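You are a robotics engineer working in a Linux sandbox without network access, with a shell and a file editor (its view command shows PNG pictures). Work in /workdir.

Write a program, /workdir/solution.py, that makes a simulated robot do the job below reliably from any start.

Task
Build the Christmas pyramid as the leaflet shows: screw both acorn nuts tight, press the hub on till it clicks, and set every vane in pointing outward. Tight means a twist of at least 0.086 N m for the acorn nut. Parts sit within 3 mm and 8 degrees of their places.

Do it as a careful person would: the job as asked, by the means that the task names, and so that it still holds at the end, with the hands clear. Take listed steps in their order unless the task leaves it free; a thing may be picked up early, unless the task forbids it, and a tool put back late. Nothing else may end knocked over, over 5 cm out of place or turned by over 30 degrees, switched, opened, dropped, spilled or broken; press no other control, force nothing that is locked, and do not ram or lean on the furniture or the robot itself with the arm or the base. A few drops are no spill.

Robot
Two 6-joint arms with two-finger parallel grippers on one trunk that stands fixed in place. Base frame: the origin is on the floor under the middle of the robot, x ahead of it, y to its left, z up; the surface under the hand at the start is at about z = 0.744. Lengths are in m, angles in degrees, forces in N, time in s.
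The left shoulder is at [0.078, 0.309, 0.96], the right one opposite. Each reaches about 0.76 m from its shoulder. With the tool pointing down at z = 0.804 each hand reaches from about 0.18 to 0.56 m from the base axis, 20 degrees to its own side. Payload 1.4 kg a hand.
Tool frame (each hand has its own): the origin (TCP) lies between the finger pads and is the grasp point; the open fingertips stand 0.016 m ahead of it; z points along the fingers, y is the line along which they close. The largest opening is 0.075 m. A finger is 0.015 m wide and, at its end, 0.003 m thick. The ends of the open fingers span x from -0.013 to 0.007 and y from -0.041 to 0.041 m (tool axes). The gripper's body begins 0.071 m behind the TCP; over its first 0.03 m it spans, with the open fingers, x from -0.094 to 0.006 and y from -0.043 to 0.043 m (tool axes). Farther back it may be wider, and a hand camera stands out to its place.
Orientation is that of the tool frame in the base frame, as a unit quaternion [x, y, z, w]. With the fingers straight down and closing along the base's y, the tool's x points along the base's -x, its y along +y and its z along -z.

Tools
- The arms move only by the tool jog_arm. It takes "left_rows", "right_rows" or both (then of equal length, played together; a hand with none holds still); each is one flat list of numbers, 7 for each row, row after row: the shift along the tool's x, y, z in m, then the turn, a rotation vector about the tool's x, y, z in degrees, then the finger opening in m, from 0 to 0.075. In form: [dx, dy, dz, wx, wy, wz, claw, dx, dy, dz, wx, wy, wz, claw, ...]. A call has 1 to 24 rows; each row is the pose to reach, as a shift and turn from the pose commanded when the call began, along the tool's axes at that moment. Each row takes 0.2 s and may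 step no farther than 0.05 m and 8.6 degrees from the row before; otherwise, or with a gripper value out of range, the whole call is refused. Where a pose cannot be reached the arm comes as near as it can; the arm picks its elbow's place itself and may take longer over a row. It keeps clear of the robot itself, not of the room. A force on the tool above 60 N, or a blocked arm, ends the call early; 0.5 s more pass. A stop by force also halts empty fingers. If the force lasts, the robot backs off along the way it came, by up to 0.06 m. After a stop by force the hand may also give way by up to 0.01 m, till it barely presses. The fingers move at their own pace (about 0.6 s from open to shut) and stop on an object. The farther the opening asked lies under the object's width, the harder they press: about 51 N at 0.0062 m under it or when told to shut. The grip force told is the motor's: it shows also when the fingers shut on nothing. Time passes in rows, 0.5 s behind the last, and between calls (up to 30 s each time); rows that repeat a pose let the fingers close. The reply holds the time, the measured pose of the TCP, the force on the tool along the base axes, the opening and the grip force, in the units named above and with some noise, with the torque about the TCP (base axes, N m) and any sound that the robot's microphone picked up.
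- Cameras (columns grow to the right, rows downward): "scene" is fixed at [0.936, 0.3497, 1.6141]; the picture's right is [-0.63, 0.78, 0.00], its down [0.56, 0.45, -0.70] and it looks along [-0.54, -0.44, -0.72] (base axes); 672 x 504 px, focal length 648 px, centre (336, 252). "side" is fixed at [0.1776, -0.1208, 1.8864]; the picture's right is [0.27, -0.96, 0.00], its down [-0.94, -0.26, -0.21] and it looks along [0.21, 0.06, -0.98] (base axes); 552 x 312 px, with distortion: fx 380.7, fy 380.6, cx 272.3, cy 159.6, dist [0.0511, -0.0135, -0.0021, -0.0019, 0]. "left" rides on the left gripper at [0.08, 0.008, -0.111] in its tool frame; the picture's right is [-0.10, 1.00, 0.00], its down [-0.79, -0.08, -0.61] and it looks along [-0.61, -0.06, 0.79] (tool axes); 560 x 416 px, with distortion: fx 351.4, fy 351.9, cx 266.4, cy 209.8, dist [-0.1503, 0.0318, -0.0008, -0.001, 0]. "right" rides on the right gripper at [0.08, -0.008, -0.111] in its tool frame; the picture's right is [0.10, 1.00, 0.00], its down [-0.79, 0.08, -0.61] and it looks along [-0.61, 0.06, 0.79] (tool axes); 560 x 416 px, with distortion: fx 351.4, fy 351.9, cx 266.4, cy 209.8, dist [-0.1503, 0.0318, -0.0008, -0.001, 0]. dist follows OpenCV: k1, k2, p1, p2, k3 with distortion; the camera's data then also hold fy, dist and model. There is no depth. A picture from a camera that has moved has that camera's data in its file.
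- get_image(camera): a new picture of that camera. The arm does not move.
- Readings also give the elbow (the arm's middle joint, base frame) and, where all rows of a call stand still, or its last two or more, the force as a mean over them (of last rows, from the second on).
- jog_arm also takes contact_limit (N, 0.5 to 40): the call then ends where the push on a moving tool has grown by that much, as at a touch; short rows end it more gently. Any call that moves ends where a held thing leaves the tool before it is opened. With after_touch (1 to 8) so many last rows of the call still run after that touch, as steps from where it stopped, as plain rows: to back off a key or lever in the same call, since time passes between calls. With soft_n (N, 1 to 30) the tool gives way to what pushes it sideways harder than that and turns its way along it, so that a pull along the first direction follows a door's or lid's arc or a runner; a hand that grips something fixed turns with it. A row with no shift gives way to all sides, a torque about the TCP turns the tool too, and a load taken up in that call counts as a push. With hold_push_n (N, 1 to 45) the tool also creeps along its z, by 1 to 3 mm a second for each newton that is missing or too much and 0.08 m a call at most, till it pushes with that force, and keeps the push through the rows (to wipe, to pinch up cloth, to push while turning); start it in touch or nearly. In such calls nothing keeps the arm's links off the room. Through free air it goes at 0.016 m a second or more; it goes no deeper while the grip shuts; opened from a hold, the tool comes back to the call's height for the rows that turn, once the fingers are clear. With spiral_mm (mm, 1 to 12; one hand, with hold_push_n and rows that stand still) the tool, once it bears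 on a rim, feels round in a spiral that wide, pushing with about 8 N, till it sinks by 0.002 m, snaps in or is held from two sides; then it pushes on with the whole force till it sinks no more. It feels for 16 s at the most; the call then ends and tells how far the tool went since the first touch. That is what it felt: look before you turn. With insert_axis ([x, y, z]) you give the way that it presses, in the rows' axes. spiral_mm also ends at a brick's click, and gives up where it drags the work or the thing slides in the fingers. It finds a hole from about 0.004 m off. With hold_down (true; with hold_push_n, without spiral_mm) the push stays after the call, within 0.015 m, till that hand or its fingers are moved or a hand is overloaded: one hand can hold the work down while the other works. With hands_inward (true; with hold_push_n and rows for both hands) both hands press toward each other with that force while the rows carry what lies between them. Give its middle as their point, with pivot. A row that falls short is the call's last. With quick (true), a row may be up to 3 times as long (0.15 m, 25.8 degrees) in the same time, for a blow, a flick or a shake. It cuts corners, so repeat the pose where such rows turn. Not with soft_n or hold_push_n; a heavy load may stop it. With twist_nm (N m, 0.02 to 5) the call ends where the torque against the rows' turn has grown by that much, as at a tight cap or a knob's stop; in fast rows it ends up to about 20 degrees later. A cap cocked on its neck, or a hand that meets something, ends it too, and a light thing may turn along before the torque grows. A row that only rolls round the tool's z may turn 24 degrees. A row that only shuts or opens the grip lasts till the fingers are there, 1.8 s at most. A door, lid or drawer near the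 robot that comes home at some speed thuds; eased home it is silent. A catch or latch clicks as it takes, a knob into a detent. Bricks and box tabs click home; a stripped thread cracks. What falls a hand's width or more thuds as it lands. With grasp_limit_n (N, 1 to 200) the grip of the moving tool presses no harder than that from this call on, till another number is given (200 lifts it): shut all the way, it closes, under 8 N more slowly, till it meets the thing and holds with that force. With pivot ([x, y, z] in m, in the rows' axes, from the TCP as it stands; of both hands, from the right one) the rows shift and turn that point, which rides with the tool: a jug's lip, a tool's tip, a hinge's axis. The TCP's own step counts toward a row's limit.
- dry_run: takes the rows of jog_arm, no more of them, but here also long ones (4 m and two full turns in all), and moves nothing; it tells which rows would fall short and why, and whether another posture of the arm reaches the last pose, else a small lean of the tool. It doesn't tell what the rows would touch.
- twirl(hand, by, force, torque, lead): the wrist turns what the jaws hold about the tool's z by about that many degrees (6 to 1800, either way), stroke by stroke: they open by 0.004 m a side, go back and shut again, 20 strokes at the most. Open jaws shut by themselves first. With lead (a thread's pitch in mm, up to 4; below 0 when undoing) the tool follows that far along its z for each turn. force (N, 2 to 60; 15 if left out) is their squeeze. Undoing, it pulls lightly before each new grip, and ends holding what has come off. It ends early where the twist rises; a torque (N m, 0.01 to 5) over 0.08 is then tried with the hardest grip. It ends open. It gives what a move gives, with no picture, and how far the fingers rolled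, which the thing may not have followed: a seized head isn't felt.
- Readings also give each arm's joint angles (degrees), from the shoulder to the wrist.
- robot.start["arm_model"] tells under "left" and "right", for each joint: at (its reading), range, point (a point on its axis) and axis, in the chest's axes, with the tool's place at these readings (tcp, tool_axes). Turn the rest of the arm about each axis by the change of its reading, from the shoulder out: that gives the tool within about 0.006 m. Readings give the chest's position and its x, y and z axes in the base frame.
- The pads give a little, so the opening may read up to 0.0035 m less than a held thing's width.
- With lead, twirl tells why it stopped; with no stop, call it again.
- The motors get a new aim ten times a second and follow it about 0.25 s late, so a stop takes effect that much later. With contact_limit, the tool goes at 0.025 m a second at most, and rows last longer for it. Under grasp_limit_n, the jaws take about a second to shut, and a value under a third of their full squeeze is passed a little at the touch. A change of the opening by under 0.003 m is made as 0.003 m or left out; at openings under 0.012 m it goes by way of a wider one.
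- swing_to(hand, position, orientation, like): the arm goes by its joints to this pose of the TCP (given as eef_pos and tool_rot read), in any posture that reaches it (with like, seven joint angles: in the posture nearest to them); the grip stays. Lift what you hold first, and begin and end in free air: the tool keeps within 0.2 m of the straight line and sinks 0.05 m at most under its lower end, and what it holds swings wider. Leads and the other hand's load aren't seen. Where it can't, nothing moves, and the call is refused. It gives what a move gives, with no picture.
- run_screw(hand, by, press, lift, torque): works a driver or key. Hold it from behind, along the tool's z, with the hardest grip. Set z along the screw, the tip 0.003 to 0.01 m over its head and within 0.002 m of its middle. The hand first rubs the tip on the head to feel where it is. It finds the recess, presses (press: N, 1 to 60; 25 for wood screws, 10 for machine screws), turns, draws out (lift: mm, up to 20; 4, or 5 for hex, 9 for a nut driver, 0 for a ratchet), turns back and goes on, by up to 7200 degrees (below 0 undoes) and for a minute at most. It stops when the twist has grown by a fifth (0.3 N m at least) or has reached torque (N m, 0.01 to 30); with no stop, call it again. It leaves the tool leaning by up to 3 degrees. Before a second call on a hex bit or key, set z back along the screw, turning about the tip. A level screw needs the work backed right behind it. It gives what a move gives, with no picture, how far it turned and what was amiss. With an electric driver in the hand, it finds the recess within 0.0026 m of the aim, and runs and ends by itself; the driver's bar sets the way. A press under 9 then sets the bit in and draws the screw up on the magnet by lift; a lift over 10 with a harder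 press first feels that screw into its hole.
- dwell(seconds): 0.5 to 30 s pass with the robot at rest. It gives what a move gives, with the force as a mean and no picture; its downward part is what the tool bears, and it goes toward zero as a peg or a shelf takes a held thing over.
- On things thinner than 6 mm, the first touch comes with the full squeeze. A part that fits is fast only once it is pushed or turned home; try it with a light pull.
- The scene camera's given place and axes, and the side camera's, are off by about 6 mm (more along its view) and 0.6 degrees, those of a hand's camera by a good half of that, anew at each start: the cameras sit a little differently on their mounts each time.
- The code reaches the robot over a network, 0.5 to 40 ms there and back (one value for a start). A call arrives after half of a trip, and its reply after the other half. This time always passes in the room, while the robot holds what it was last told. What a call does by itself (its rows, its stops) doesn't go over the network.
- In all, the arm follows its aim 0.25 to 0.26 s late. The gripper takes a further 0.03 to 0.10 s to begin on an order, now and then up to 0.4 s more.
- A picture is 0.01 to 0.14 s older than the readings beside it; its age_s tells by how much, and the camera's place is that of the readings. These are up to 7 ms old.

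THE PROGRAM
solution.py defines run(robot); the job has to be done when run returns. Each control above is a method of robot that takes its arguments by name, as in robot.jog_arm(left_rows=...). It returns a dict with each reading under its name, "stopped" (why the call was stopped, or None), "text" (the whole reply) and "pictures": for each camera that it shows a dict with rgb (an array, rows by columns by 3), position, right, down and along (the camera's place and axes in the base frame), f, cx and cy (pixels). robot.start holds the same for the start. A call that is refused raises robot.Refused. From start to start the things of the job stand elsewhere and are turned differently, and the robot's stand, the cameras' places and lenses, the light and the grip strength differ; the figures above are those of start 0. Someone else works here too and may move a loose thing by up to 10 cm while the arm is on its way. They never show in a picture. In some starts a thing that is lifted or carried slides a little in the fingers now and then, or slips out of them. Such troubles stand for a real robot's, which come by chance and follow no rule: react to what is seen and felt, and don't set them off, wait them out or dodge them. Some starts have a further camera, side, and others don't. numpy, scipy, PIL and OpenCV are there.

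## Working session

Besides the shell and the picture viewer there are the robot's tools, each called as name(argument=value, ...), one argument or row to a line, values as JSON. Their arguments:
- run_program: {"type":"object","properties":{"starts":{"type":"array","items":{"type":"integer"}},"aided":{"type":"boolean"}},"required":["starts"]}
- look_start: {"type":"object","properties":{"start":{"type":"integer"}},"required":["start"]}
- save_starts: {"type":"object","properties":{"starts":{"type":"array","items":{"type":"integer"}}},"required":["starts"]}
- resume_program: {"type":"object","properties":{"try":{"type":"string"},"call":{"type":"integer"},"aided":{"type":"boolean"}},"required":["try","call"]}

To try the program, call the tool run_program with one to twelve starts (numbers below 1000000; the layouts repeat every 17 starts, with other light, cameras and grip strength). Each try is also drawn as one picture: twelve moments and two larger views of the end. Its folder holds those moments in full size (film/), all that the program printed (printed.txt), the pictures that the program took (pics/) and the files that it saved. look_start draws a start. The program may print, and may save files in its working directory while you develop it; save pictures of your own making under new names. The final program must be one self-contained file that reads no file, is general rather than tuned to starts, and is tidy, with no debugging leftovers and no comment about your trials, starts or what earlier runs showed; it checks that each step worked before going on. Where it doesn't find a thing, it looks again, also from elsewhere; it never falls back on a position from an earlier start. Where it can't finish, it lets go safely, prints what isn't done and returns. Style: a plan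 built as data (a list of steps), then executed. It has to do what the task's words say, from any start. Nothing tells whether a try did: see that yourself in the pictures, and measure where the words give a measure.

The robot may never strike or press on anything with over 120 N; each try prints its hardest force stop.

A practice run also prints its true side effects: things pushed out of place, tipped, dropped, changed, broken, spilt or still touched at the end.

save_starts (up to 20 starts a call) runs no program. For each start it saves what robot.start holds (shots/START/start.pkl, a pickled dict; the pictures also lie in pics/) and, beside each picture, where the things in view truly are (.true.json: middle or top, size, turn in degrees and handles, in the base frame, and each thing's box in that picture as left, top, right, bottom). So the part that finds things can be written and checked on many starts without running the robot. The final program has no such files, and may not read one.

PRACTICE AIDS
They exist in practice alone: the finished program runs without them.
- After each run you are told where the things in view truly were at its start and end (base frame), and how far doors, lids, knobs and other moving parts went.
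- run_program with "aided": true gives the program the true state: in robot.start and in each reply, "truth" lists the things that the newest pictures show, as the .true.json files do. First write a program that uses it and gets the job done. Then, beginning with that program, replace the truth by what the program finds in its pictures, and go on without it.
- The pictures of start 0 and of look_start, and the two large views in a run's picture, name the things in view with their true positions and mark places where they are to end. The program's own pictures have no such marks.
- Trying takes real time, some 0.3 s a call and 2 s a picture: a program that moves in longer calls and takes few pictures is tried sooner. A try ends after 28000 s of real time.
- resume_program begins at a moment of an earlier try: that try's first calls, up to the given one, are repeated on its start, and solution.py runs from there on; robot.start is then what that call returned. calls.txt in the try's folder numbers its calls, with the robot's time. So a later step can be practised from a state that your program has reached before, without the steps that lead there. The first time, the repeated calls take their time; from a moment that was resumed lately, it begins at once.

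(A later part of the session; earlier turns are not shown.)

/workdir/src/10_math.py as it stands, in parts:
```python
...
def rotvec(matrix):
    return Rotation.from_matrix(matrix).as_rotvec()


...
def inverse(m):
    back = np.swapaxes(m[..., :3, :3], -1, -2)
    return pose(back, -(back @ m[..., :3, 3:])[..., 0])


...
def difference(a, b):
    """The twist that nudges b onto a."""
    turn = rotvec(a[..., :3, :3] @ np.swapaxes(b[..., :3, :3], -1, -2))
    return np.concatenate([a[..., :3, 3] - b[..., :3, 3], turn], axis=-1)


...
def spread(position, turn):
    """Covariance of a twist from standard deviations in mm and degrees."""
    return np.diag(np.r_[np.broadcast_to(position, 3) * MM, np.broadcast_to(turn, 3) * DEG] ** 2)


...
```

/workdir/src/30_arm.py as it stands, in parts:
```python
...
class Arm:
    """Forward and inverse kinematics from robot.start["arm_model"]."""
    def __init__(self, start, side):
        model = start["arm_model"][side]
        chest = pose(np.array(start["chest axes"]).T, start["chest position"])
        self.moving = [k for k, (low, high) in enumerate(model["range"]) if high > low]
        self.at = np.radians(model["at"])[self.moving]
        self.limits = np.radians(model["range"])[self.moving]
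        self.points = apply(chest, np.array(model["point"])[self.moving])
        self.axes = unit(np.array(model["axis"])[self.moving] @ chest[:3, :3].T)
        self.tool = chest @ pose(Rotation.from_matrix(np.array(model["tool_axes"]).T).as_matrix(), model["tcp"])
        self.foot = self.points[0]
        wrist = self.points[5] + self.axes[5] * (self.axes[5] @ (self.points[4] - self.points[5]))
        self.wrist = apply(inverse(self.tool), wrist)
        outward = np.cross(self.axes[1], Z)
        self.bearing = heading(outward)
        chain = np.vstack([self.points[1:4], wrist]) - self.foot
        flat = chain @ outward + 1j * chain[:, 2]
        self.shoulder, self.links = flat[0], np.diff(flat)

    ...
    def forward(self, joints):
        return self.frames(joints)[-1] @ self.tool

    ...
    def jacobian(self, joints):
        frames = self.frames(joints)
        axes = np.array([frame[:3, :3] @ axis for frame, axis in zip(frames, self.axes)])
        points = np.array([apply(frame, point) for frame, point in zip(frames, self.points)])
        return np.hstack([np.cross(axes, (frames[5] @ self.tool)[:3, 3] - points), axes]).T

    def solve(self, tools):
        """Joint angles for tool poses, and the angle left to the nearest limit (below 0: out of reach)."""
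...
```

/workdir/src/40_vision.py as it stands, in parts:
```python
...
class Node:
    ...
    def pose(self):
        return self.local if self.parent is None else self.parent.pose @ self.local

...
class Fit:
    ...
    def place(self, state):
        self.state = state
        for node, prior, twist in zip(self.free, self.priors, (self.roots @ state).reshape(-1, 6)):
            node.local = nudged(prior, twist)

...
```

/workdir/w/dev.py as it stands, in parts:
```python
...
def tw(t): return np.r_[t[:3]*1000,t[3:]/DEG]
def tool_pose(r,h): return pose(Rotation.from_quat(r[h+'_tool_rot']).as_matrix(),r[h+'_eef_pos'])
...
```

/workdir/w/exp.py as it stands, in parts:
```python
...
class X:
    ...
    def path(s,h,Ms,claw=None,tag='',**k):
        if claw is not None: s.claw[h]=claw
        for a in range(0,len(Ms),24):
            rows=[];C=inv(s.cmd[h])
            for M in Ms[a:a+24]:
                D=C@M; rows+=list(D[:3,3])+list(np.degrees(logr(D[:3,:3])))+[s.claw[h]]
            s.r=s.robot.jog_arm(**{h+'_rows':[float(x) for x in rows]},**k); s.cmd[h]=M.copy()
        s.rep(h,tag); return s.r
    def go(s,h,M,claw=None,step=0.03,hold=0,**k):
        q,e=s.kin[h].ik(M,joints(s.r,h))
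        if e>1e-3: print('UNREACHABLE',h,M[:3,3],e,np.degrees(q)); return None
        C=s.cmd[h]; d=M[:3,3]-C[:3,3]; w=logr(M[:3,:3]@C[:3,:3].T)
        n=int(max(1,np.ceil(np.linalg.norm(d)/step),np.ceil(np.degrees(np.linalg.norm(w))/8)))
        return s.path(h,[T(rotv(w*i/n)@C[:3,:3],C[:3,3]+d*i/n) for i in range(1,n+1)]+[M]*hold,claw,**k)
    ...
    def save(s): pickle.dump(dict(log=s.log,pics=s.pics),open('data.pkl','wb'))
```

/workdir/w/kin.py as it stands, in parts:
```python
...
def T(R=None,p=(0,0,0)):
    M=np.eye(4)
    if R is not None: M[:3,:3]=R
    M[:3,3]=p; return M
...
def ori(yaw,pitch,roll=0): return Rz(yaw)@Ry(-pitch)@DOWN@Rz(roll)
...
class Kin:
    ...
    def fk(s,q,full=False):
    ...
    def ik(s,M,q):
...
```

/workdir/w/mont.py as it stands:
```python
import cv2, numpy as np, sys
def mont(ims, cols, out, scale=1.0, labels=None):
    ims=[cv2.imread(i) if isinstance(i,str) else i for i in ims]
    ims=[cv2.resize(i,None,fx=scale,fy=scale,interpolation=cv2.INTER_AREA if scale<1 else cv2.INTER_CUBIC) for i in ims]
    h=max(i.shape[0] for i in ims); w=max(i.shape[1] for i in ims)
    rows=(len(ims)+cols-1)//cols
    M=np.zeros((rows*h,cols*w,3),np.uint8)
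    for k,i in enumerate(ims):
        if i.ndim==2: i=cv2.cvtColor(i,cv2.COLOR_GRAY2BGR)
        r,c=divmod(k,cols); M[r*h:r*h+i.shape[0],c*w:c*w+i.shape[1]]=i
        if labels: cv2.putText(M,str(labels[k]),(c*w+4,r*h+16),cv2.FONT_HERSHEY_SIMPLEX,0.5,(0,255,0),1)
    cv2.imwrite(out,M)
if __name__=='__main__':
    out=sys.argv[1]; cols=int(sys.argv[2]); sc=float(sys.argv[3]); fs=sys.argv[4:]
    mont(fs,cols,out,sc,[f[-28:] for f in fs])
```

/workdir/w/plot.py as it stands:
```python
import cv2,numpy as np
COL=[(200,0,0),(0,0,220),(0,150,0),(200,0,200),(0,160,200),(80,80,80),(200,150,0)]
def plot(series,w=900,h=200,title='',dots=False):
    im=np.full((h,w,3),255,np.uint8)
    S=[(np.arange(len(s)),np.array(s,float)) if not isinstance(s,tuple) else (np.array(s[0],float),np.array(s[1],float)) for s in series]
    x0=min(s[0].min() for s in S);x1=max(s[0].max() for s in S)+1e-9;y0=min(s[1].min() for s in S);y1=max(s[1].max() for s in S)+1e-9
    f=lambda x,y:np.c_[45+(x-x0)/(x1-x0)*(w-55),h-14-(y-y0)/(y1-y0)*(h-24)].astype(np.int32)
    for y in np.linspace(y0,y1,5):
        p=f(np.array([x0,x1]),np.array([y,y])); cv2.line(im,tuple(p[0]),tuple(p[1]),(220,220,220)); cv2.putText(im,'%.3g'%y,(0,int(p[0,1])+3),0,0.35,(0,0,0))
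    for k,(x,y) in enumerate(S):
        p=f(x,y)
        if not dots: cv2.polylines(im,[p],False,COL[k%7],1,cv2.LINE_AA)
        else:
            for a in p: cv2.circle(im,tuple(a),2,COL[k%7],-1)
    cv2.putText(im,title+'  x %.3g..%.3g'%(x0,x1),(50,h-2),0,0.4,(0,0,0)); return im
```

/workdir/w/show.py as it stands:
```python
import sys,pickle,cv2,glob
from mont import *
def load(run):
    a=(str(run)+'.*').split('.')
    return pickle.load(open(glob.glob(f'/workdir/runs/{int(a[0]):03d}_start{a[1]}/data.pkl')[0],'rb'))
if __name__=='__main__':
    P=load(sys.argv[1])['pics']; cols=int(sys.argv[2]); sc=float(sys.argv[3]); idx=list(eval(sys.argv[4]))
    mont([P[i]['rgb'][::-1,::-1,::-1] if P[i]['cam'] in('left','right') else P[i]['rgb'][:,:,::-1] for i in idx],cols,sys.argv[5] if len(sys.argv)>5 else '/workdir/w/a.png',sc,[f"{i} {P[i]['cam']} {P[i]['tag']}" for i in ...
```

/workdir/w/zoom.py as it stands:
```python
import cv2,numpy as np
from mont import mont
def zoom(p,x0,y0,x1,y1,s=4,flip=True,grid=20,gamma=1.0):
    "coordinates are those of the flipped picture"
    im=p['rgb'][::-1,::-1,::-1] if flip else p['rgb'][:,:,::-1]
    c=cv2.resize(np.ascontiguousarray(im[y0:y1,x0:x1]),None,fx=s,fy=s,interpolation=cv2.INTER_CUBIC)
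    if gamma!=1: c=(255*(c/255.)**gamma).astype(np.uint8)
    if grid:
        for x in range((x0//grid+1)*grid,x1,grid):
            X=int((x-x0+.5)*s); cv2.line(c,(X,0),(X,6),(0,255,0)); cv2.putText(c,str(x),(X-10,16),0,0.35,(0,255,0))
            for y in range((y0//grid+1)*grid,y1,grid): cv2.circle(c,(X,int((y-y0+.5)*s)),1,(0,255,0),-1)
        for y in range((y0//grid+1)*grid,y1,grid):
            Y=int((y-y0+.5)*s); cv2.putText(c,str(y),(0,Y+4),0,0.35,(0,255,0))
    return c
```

run_program(
  starts=[22,0],
)

```text
start 22: the program ran to its end; ended at 224 s after 236 calls; force stops 0; side effects: none; picture: runs/009_start22/film.png
truly, at the start (base frame, m): carousel with spindle middle [0.452, 0.184, 0.825], turned -60.0 degrees; turned angel middle [0.424, 0.4, 0.759], turned 21.0 degrees; turned spruce middle [0.412, 0.326, 0.771], turned 71.0 degrees; turned pillar middle [0.472, 0.284, 0.82], turned -90.0 degrees; turned pillar middle [0.471, 0.344, 0.82], turned -90.0 degrees; cross beam middle [0.224, -0.016, 0.76], turned -90.0 degrees; pyramid vane middle [0.435, -0.196, 0.772], turned 0.0 degrees; pyramid vane middle [0.435, -0.276, 0.772], turned 0.0 degrees; pyramid vane middle [0.435, -0.356, 0.772], turned 0.0 degrees; pyramid vane middle [0.285, -0.196, 0.772], turned 0.0 degrees; pyramid vane middle [0.285, -0.276, 0.772], turned 0.0 degrees; pyramid vane middle [0.285, -0.356, 0.772], turned 0.0 degrees; wax tea light middle [0.247, 0.134, 0.755], turned -90.0 degrees; wax tea light middle [0.19, 0.215, 0.75], turned 166.0 degrees; wax tea light middle [0.247, 0.274, 0.755], turned -90.0 degrees; wax tea light middle [0.264, 0.347, 0.755], turned -18.0 degrees
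truly, at the end (base frame, m): carousel with spindle middle [0.452, 0.184, 0.825], turned -60.0 degrees; turned angel middle [0.424, 0.4, 0.759], turned 21.0 degrees; turned spruce middle [0.412, 0.326, 0.771], turned 71.0 degrees; turned pillar middle [0.472, 0.284, 0.82], turned -90.0 degrees; turned pillar middle [0.471, 0.344, 0.82], turned -90.0 degrees; cross beam middle [0.224, -0.016, 0.76], turned -90.0 degrees; pyramid vane middle [0.435, -0.196, 0.772], turned 0.0 degrees; pyramid vane middle [0.435, -0.276, 0.772], turned 0.0 degrees; pyramid vane middle [0.435, -0.356, 0.772], turned 0.0 degrees; pyramid vane middle [0.285, -0.196, 0.772], turned 0.0 degrees; pyramid vane middle [0.285, -0.276, 0.772], turned 0.0 degrees; pyramid vane middle [0.285, -0.356, 0.772], turned 0.0 degrees; wax tea light middle [0.247, 0.134, 0.755], turned -90.0 degrees; wax tea light middle [0.19, 0.215, 0.75], turned 166.0 degrees; wax tea light middle [0.247, 0.274, 0.755], turned -90.0 degrees; wax tea light middle [0.264, 0.347, 0.755], turned -18.0 degrees

start 0: the program ran to its end; ended at 220 s after 236 calls; force stops 0; side effects: none; picture: runs/009_start0/film.png
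truly, at the start (base frame, m): carousel with spindle middle [0.526, 0.007, 0.835], turned -171.0 degrees; turned angel middle [0.485, 0.249, 0.769], turned -110.0 degrees; turned spruce middle [0.336, 0.182, 0.781], turned 5.0 degrees; turned pillar middle [0.557, 0.122, 0.829], turned -96.0 degrees; turned pillar middle [0.563, 0.182, 0.829], turned -96.0 degrees; cross beam middle [0.28, -0.152, 0.769], turned -96.0 degrees; pyramid vane middle [0.472, -0.351, 0.782], turned -6.0 degrees; pyramid vane middle [0.464, -0.431, 0.782], turned -6.0 degrees; pyramid vane middle [0.456, -0.511, 0.782], turned -6.0 degrees; pyramid vane middle [0.322, -0.337, 0.782], turned -6.0 degrees; pyramid vane middle [0.314, -0.416, 0.782], turned -6.0 degrees; pyramid vane middle [0.307, -0.496, 0.782], turned -6.0 degrees; wax tea light middle [0.341, 0.044, 0.764], turned 177.0 degrees; wax tea light middle [0.269, 0.069, 0.759], turned -146.0 degrees; wax tea light middle [0.332, 0.135, 0.764], turned -96.0 degrees; wax tea light middle [0.336, 0.26, 0.758], turned -126.0 degrees
truly, at the end (base frame, m): carousel with spindle middle [0.526, 0.007, 0.835], turned -171.0 degrees; turned angel middle [0.485, 0.249, 0.769], turned -110.0 degrees; turned spruce middle [0.336, 0.182, 0.781], turned 5.0 degrees; turned pillar middle [0.557, 0.122, 0.829], turned -96.0 degrees; turned pillar middle [0.563, 0.182, 0.829], turned -96.0 degrees; cross beam middle [0.28, -0.152, 0.769], turned -96.0 degrees; pyramid vane middle [0.472, -0.351, 0.782], turned -6.0 degrees; pyramid vane middle [0.464, -0.431, 0.782], turned -6.0 degrees; pyramid vane middle [0.456, -0.511, 0.782], turned -6.0 degrees; pyramid vane middle [0.322, -0.337, 0.782], turned -6.0 degrees; pyramid vane middle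 [0.314, -0.416, 0.782], turned -6.0 degrees; pyramid vane middle [0.307, -0.496, 0.782], turned -6.0 degrees; wax tea light middle [0.341, 0.044, 0.764], turned 177.0 degrees; wax tea light middle [0.269, 0.069, 0.759], turned -146.0 degrees; wax tea light middle [0.332, 0.135, 0.764], turned -96.0 degrees; wax tea light middle [0.336, 0.26, 0.758], turned -126.0 degrees
```

```bash
cd /workdir && python3 - <<'EOF'
s=open('src/30_arm.py').read()
s=s.replace("""        model = start["arm_model"][side]
""","""        model, self.side = start["arm_model"][side], side
""")
s+='''
    def read(self, reply):
        """Joint angles, from their own coarse readings and the finer reading of the tool's place."""
        joints = np.radians(reply[self.side + "_joint angles"])[self.moving]
        tool = pose(Rotation.from_quat(reply[self.side + "_tool_rot"]).as_matrix(), reply[self.side + "_eef_pos"])
        slope = self.jacobian(joints)
        mixed = slope @ slope.T + spread(0.08, 0.07) / (0.035 * DEG) ** 2
        return joints + slope.T @ np.linalg.solve(mixed, difference(tool, self.forward(joints)))
'''
open('src/30_arm.py','w').write(s)
EOF
cat > w/t11.py <<'EOF'
from dev import *
ims=[]
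for s in(22,0):
    L=[l for l in load('9.%d'%s)['log'] if l[0]=='right'][:-2]; st=pickle.load(open(f'shots/{s}/start.pkl','rb')); A=Arm(st,'right')
    qc=np.array([A.solve(C)[0] for h,C,r in L]);q=np.array([A.read(r) for h,C,r in L])
    d=np.array([tw(difference(tool_pose(r,'right'),A.forward(np.radians(r['right_joint angles'])[A.moving]))) for h,C,r in L]); print(d.mean(0),d.std(0))
    print([r['right_eef_pos'] for h,C,r in L[1:8]],[r['right_joint angles'] for h,C,r in L[1:8]])
    e=(qc-q)/DEG
    for nm,a in(('rep1',e[-36:-28]),('rep3',e[-28:-20]),('rep8',e[-20:-12]),('dither',e[-12:])): print(nm,a.mean(0),a.std(0),(a@A.jacobian(q[0]).T*DEG)[:,:3].std(0)*1000)
    ims+=[plot([e[:,k],np.r_[0,np.clip(np.diff(q[:,k])/DEG,-1.2,1.2)]],1000,220,f'j{k}') for k in range(6)]
    F=np.array([r['right_ft_force']+r['right_wrist_torque'] for h,C,r in L]); print(F.mean(0),F.std(0))
mont([ims[k+6*j] for k in range(6) for j in(0,1)],2,'w/a.png')
EOF
python3 w/t11.py; grep -v "^[a-z0-9]* \(right\|left\) t" runs/009_start0/log.txt | head -30
```

```text
[-0.1   0.1  -0.07 -0.    0.01  0.03] [0.23 0.23 0.25 0.05 0.07 0.06]
[[0.4021, -0.1882, 0.9297], [0.4021, -0.1882, 0.9297], [0.402, -0.1878, 0.9297], [0.4019, -0.1873, 0.9298], [0.4019, -0.1873, 0.9299], [0.4019, -0.1873, 0.9299], [0.3998, -0.1873, 0.9296]] [[15.2, 18.6, 0.0, 93.5, 56.5, 87.9, 15.4], [15.2, 18.6, 0.0, 93.5, 56.5, 87.9, 15.4], [15.3, 18.6, 0.0, 93.5, 56.5, 87.9, 15.4], [15.4, 18.7, 0.0, 93.5, 56.5, 88.0, 15.5], [15.4, 18.7, 0.0, 93.5, 56.5, 87.9, 15.5], [15.4, 18.7, 0.0, 93.5, 56.5, 87.9, 15.5], [15.5, 18.7, 0.0, 93.5, 57.0, 88.0, 15.5]]
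rep1 [ 0.18  0.79 -0.61  0.32  0.12  0.27] [0.09 0.14 0.2  0.17 0.08 0.1 ] [0.61 0.54 0.4 ]
rep3 [ 0.22  0.58 -0.63  0.37  0.41  0.35] [0.07 0.12 0.21 0.19 0.14 0.15] [0.45 0.35 0.45]
rep8 [ 0.18  0.72 -0.64  0.32  0.28  0.26] [0.07 0.17 0.28 0.26 0.07 0.12] [0.33 0.46 0.66]
dither [-0.02 -0.05 -0.14 -0.03 -0.09 -0.03] [0.08 0.1  0.11 0.16 0.07 0.1 ] [0.57 0.6  0.67]
[-0.18 -0.08 -0.09  0.    0.    0.  ] [1.29 0.73 0.57 0.02 0.02 0.03]
[-0.21  0.04  0.01 -0.01  0.01  0.  ] [0.23 0.23 0.22 0.05 0.06 0.06]
[[0.4013, -0.1869, 0.9314], [0.4013, -0.187, 0.9314], [0.4011, -0.1872, 0.9307], [0.4011, -0.1871, 0.9307], [0.4011, -0.1871, 0.9307], [0.4, -0.1863, 0.9304], [0.3999, -0.1866, 0.9305]] [[15.4, 18.4, 0.0, 93.4, 56.8, 87.9, 15.8], [15.4, 18.4, 0.0, 93.4, 56.8, 87.9, 15.8], [15.5, 18.5, 0.0, 93.6, 56.6, 87.9, 15.7], [15.5, 18.4, 0.0, 93.6, 56.6, 87.9, 15.7], [15.5, 18.4, 0.0, 93.6, 56.6, 87.9, 15.7], [15.7, 18.5, 0.0, 93.6, 56.8, 88.0, 15.7], [15.6, 18.5, 0.0, 93.6, 56.8, 87.9, 15.7]]
rep1 [ 0.16  0.79 -0.74  0.47  0.26  0.28] [0.1  0.2  0.31 0.29 0.16 0.15] [0.92 0.24 0.81]
rep3 [ 0.1   0.64 -0.6   0.34  0.34  0.31] [0.1  0.24 0.29 0.16 0.1  0.17] [0.94 0.7  0.53]
rep8 [ 0.25  0.58 -0.51  0.26  0.4   0.36] [0.12 0.15 0.28 0.25 0.17 0.16] [0.6  0.6  0.62]
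dither [ 0.03 -0.15 -0.03 -0.02 -0.01  0.04] [0.09 0.15 0.15 0.14 0.06 0.1 ] [0.65 0.68 0.7 ]
[-0.19 -0.06 -0.08  0.   -0.   -0.  ] [1.32 0.7  0.58 0.02 0.02 0.03]
t: 190.9
left_eef_pos: [0.2795, 0.4368, 0.9731]
left_tool_rot: [-0.002, 1.0, 0.006, -0.001]
left_ft_force: [-0.2, 0.0, 0.2]
left_wrist_torque: [0.03, -0.01, 0.0]
left_gripper_width: 0.0751
left_grip_force: 0.0
left_joint angles: [-27.1, 5.2, 0.0, 100.7, 73.9, 90.7, -26.9]
left_elbow: [0.099, 0.32, 1.223]
right_eef_pos: [0.3995, -0.1806, 0.9301]
right_tool_rot: [0.0, 0.996, 0.031, 0.082]
right_ft_force: [-0.7, -0.5, -0.2]
right_wrist_torque: [0.01, 0.01, 0.0]
right_gripper_width: 0.0751
right_grip_force: 0.0
right_joint angles: [17.1, 19.8, 0.0, 91.9, 58.3, 89.4, 17.1]
right_elbow: [0.1641, -0.268, 1.2081]
chest position: [0.0001, 0.0, 0.96]
chest axes: [[1.0, 0.0, 0.0], [0.0, 1.0, 0.0], [0.0, 0.0, 1.0]]
UNREACHABLE left [0.34 0.1  1.  ] 0.531869956226304 [  33.18  -10.77  109.77   80.98   90.06 -118.  ]
UNREACHABLE left [0.34 0.1  1.  ] 0.531869956226304 [  33.18  -10.77  109.77   80.98   90.06 -118.  ]
```

View /workdir/w/a.png

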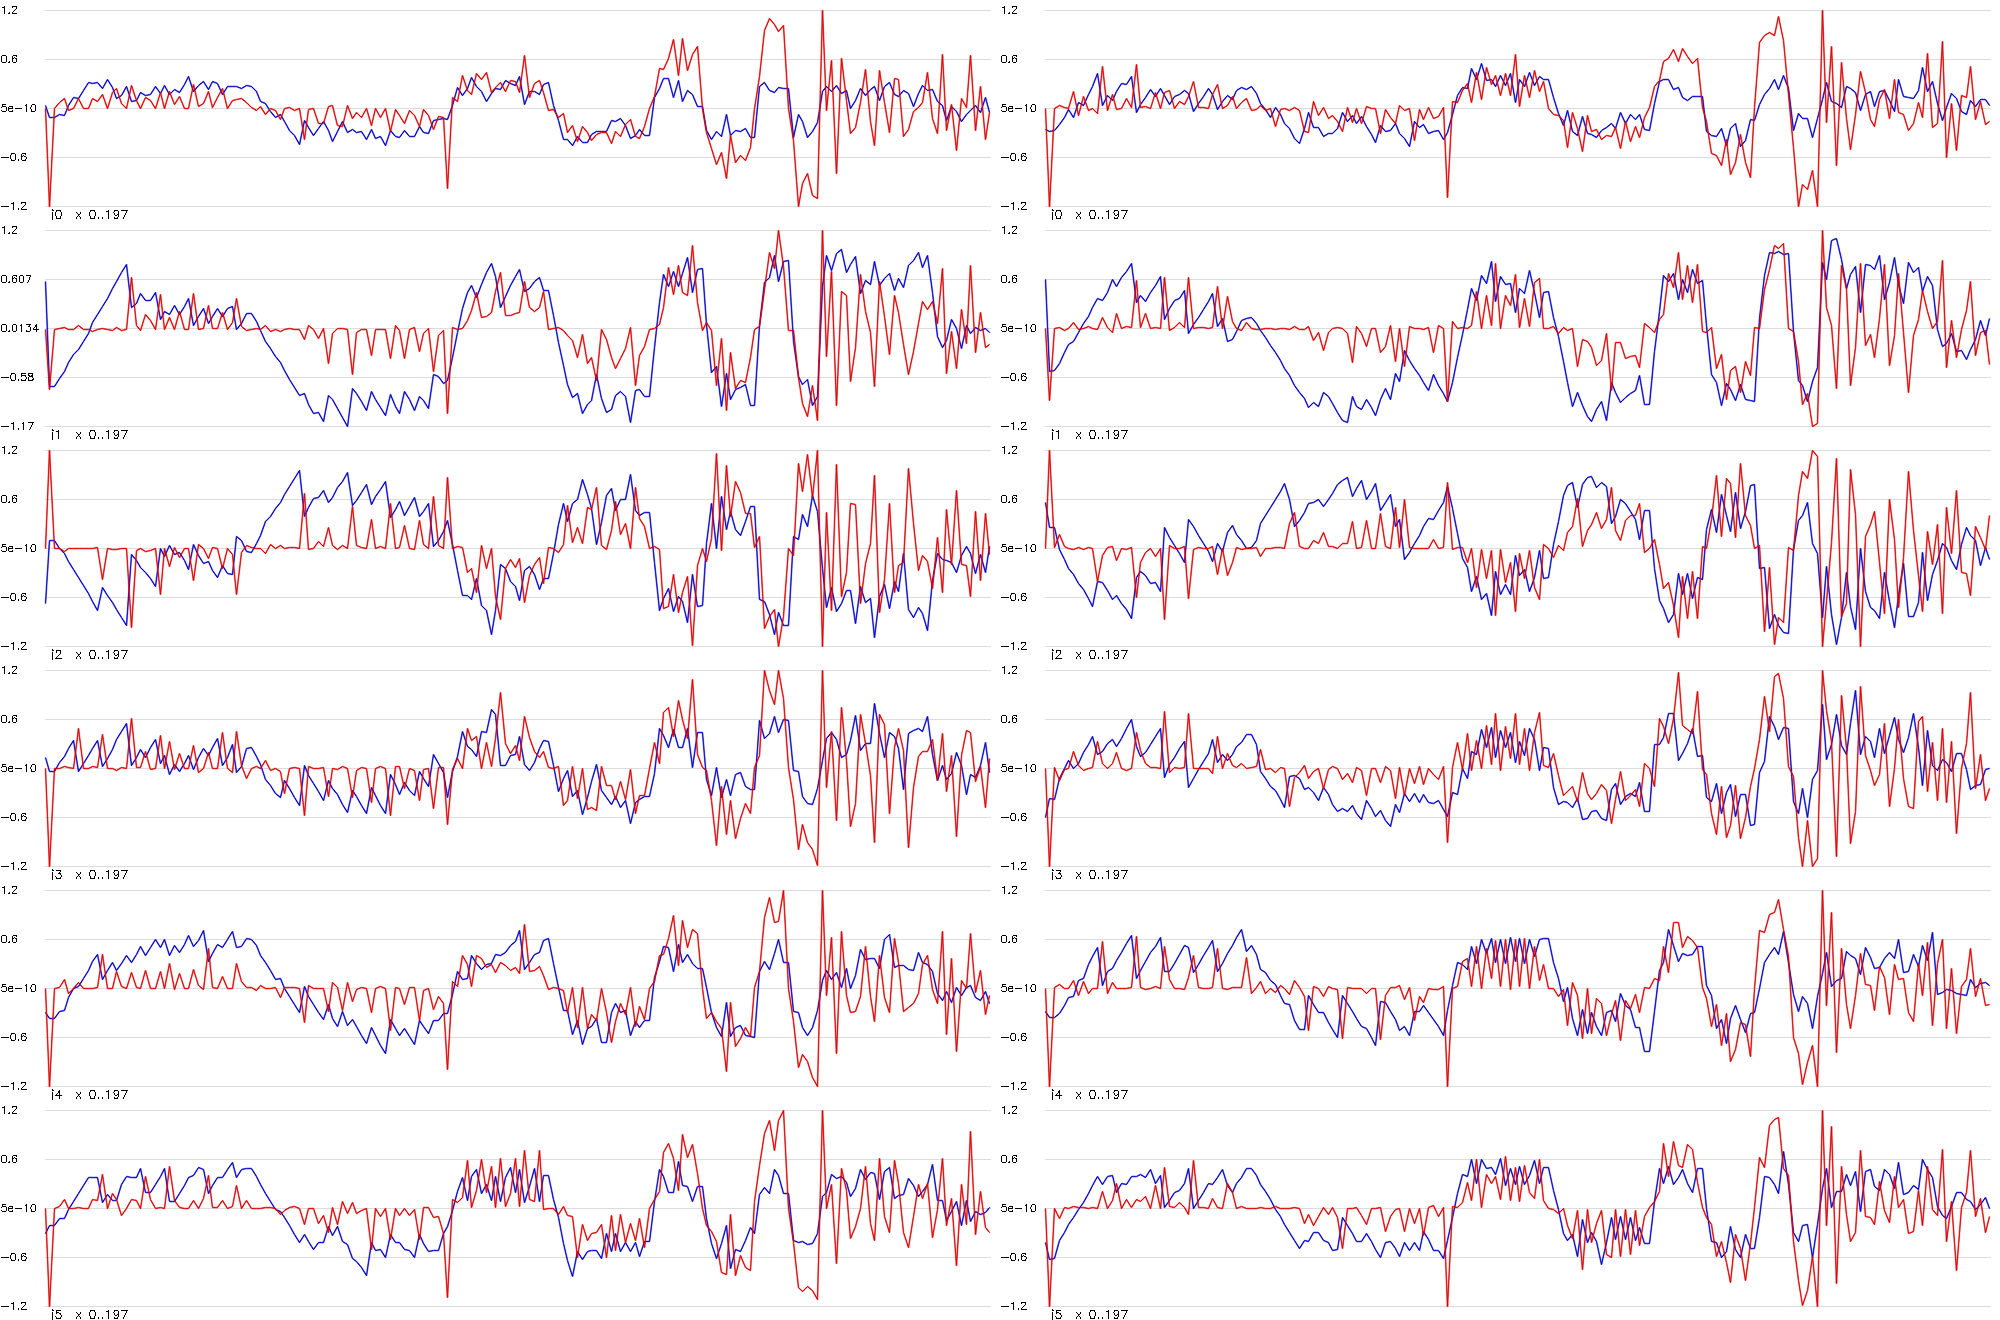

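```bash
cd /workdir && cat > solution.py <<'EOF'
import sys; sys.path.insert(0,'/workdir/w')
from exp import *
def run(robot):
    sys.stdout=open('log.txt','w')
    x=X(robot); rng=np.random.default_rng(2)
    h='right'; k=x.kin[h]
    M0=T(ori(20,10,20),[0.40,-0.18,0.93]); x.go(h,M0); q0=k.ik(M0,k.at)[0]
    sg=np.array([1,1,-1,1,1,1])
    def do(vals,tag,sg=sg): x.path(h,[k.fk(q0+np.radians(v)*sg) for v in vals],tag=tag)
    for i in range(12): do([-3,-3,-2,-1,0],'same')
    for i in range(12): do([-3,-3,-2,-1,0,0,0,0],'samehold')
    for t in np.arange(0,1.5,.05): do(t+np.array([-3,-3,-2,-1,0]),'sweep')
    for i in range(12): do([a*(-1)**j for j,a in enumerate(np.linspace(1.4,0,20))],'dither')
    for j in(0,3,4,2):
        do([a*(-1)**j for j,a in enumerate(np.linspace(1.4,0,10))],'dither')
        for v in np.arange(.05,2,.05): do([v],'single',np.eye(6)[j])
    x.save(); sys.stdout.flush()
EOF
cat > w/t11.py <<'EOF'
from dev import *
s=22
L=load('10.%d'%s)['log'][1:]; st=pickle.load(open(f'shots/{s}/start.pkl','rb')); A=Arm(st,'right')
qc=np.array([A.solve(C)[0] for h,C,r in L]);q=np.array([A.read(r) for h,C,r in L])
e=(qc-q)/DEG; d=np.array([tw(difference(C,tool_pose(r,h))) for h,C,r in L])
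ims=[]
for k in range(6): ims+=[plot([e[:66,k]],450,200,f'j{k}'),plot([d[:66,k]],450,200,f'cart{k}'),plot([(qc-qc[0])[66:,k]/DEG,(q-qc[0])[66:,k]/DEG],900,200,f'j{k}')]
cv2.imwrite('w/a.png',np.vstack([np.hstack(ims[3*k:3*k+3]) for k in range(6)]))
EOF
```

```text
(no output)
```

run_program(
  starts=[22],
)

```text
start 22: the program ran to its end; ended at 273 s after 227 calls; force stops 0; side effects: none; picture: runs/010_start22/film.png
truly, at the start (base frame, m): carousel with spindle middle [0.452, 0.184, 0.825], turned -60.0 degrees; turned angel middle [0.424, 0.4, 0.759], turned 21.0 degrees; turned spruce middle [0.412, 0.326, 0.771], turned 71.0 degrees; turned pillar middle [0.472, 0.284, 0.82], turned -90.0 degrees; turned pillar middle [0.471, 0.344, 0.82], turned -90.0 degrees; cross beam middle [0.224, -0.016, 0.76], turned -90.0 degrees; pyramid vane middle [0.435, -0.196, 0.772], turned 0.0 degrees; pyramid vane middle [0.435, -0.276, 0.772], turned 0.0 degrees; pyramid vane middle [0.435, -0.356, 0.772], turned 0.0 degrees; pyramid vane middle [0.285, -0.196, 0.772], turned 0.0 degrees; pyramid vane middle [0.285, -0.276, 0.772], turned 0.0 degrees; pyramid vane middle [0.285, -0.356, 0.772], turned 0.0 degrees; wax tea light middle [0.247, 0.134, 0.755], turned -90.0 degrees; wax tea light middle [0.19, 0.215, 0.75], turned 166.0 degrees; wax tea light middle [0.247, 0.274, 0.755], turned -90.0 degrees; wax tea light middle [0.264, 0.347, 0.755], turned -18.0 degrees
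truly, at the end (base frame, m): carousel with spindle middle [0.452, 0.184, 0.825], turned -60.0 degrees; turned angel middle [0.424, 0.4, 0.759], turned 21.0 degrees; turned spruce middle [0.412, 0.326, 0.771], turned 71.0 degrees; turned pillar middle [0.472, 0.284, 0.82], turned -90.0 degrees; turned pillar middle [0.471, 0.344, 0.82], turned -90.0 degrees; cross beam middle [0.224, -0.016, 0.76], turned -90.0 degrees; pyramid vane middle [0.435, -0.196, 0.772], turned 0.0 degrees; pyramid vane middle [0.435, -0.276, 0.772], turned 0.0 degrees; pyramid vane middle [0.435, -0.356, 0.772], turned 0.0 degrees; pyramid vane middle [0.285, -0.196, 0.772], turned 0.0 degrees; pyramid vane middle [0.285, -0.276, 0.772], turned 0.0 degrees; pyramid vane middle [0.285, -0.356, 0.772], turned 0.0 degrees; wax tea light middle [0.247, 0.134, 0.755], turned -90.0 degrees; wax tea light middle [0.19, 0.215, 0.75], turned 166.0 degrees; wax tea light middle [0.247, 0.274, 0.755], turned -90.0 degrees; wax tea light middle [0.264, 0.347, 0.755], turned -18.0 degrees
```

```bash
cd /workdir && python3 w/t11.py
```

```text
(no output)
```

View /workdir/w/a.png

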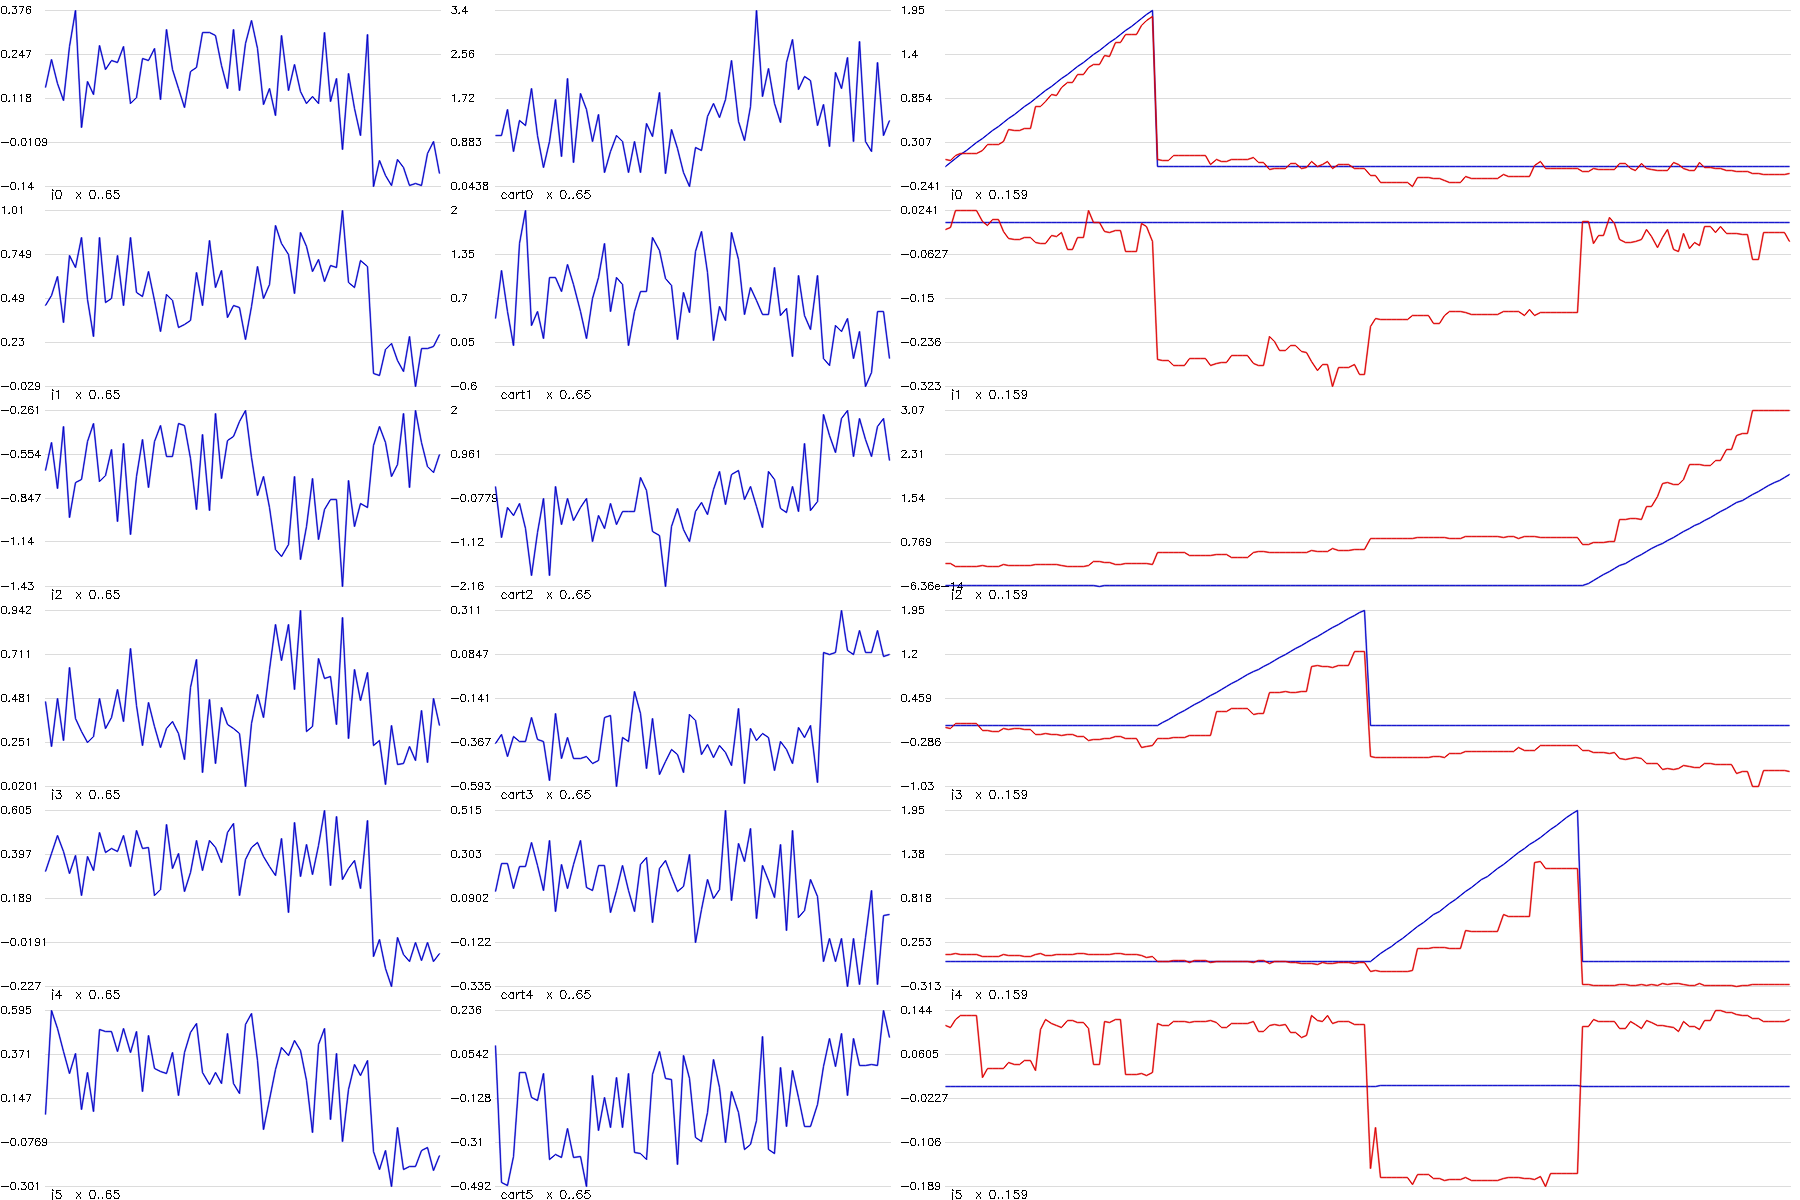

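```bash
cd /workdir && cat > w/t12.py <<'EOF'
from dev import *
s=22
L=load('10.%d'%s)['log']; st=pickle.load(open(f'shots/{s}/start.pkl','rb')); A=Arm(st,'right')
q=np.array([A.read(r) for h,C,r in L[1:]])
for nd,na in((9,9),(4,4),(4,2),(4,1),(3,3),(5,5)):
    C=L[0][1]; Cs=[]
    for a,b in zip(L,L[1:]):
        D=inverse(a[1])@b[1]; C=C@pose(rot(np.round(rotvec(D[:3,:3])/DEG,na)*DEG),np.round(D[:3,3],nd)); Cs.append(C)
    qc=A.solve(np.array(Cs))[0]; e=(qc-q)/DEG
    print(nd,na,'dither',e[54:66].mean(0),'later',e[[106,146,186]].mean(0),'end',e[-15:].mean(0))
for k,j in((66,0),(106,3),(146,4),(186,2)): print(j,(q[k:k+40,j]-q[k,j])/DEG)
print(tw(difference(L[-2][1],L[-1][1])),(inverse(L[-2][1])@L[-1][1])[:3,3]*1000)
EOF
python3 w/t12.py
```

```text
9 9 dither [-0.1   0.15 -0.53  0.24 -0.08 -0.16] later [ 0.02  0.16 -0.71  0.4   0.14 -0.02] end [ 0.07  0.03 -1.18  0.78  0.3  -0.13]
4 4 dither [-0.03  0.03 -0.26  0.09 -0.07 -0.1 ] later [ 0.06 -0.01 -0.19  0.04  0.15  0.02] end [ 0.22 -0.5   0.18 -0.04  0.32  0.01]
4 2 dither [-0.    0.   -0.23  0.06 -0.02 -0.08] later [ 0.02 -0.07 -0.09 -0.06  0.03 -0.08] end [ 0.08 -0.41  0.06  0.08 -0.02 -0.2 ]
4 1 dither [ 0.67 -0.52  0.4  -0.57  1.6   0.56] later [ 0.41 -1.95  2.36 -2.48  1.44  2.2 ] end [ 0.03 -4.36  5.4  -5.62  0.21  1.65]
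3 3 dither [-1.07  0.06 -0.89  0.7  -0.25 -1.12] later [-2.6   1.5  -3.1   1.49 -0.3  -2.62] end [-1.99  3.39 -8.1   4.39  0.03 -2.19]
5 5 dither [-0.11  0.16 -0.53  0.24 -0.09 -0.18] later [ 0.02  0.2  -0.8   0.44  0.14 -0.03] end [ 0.08  0.08 -1.31  0.87  0.3  -0.12]
0 [ 0.   -0.01  0.06  0.08  0.08  0.08  0.08  0.11  0.19  0.19  0.19  0.23  0.38  0.36  0.36  0.39  0.39  0.66  0.66  0.72  0.81  0.8   0.9   0.97  0.97  1.07  1.07  1.14  1.18  1.18  1.3   1.29  1.46
  1.46  1.56  1.56  1.56  1.67  1.74  1.78]
3 [0.   0.   0.   0.01 0.01 0.01 0.04 0.05 0.05 0.05 0.05 0.46 0.46 0.46 0.5  0.5  0.5  0.5  0.41 0.42 0.42 0.77 0.78 0.78 0.8  0.79 0.79 0.79 0.8  1.23 1.23 1.22 1.22 1.2  1.23 1.23 1.23 1.47 1.47
 1.47]
4 [ 0.    0.01 -0.   -0.   -0.   -0.   -0.   -0.    0.02  0.3   0.3   0.3   0.31  0.31  0.32  0.29  0.29  0.29  0.53  0.51  0.51  0.51  0.51  0.51  0.51  0.73  0.71  0.71  0.71  0.71  0.71  1.4   1.41
  1.33  1.33  1.33  1.33  1.33  1.33  1.33]
2 [0.   0.   0.04 0.04 0.04 0.06 0.05 0.45 0.45 0.45 0.45 0.45 0.67 0.67 0.85 1.07 1.09 1.06 1.06 1.15 1.41 1.41 1.4  1.39 1.39 1.47 1.48 1.67 1.67 1.9  1.95 1.95 2.34 2.34 2.35 2.35 2.35 2.35 2.35
 2.35]
[ 0.24  0.07  0.21  0.01 -0.05  0.  ] [ 0.26 -0.08  0.17]
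```

```bash
cd /workdir && python3 - <<'EOF'
import sys; sys.path.insert(0,'w')
from dev import *
from zoom import zoom
P=load('9.22')['pics']
print([(i,p['cam'][0],p['tag'],p['r']['left_gripper_width']) for i,p in enumerate(P)])
mont([zoom(P[i],170,20,450,260,1.7,gamma=.5,grid=0) for i in(0,2,4,6,12,14,16,20)]+[zoom(P[i],280,0,560,240,1.7,flip=False,grid=0) for i in(15,17,19,21)],4,'w/a.png')
EOF
```

```text
[(0, 'r', 'grip', 0.0), (1, 'l', 'own', 0.0), (2, 'r', 'grip', 0.0749), (3, 'l', 'own', 0.0749), (4, 'r', 'grip', 0.0304), (5, 'l', 'own', 0.0304), (6, 'r', 'grip', 0.0), (7, 'l', 'own', 0.0), (8, 'r', 'grip', 0.0), (9, 'l', 'own', 0.0), (10, 'r', 'grip', 0.0), (11, 'l', 'own', 0.0), (12, 'r', 'grip', 0.0749), (13, 'l', 'own', 0.0749), (14, 'r', 'body', 0.0749), (15, 's', 'body', 0.0749), (16, 'r', 'body', 0.0749), (17, 's', 'body', 0.0749), (18, 'r', 'body', 0.0749), (19, 's', 'body', 0.0749), (20, 'r', 'body', 0.0749), (21, 's', 'body', 0.0749), (22, 'r', 'body', 0.0), (23, 's', 'body', 0.0)]
```

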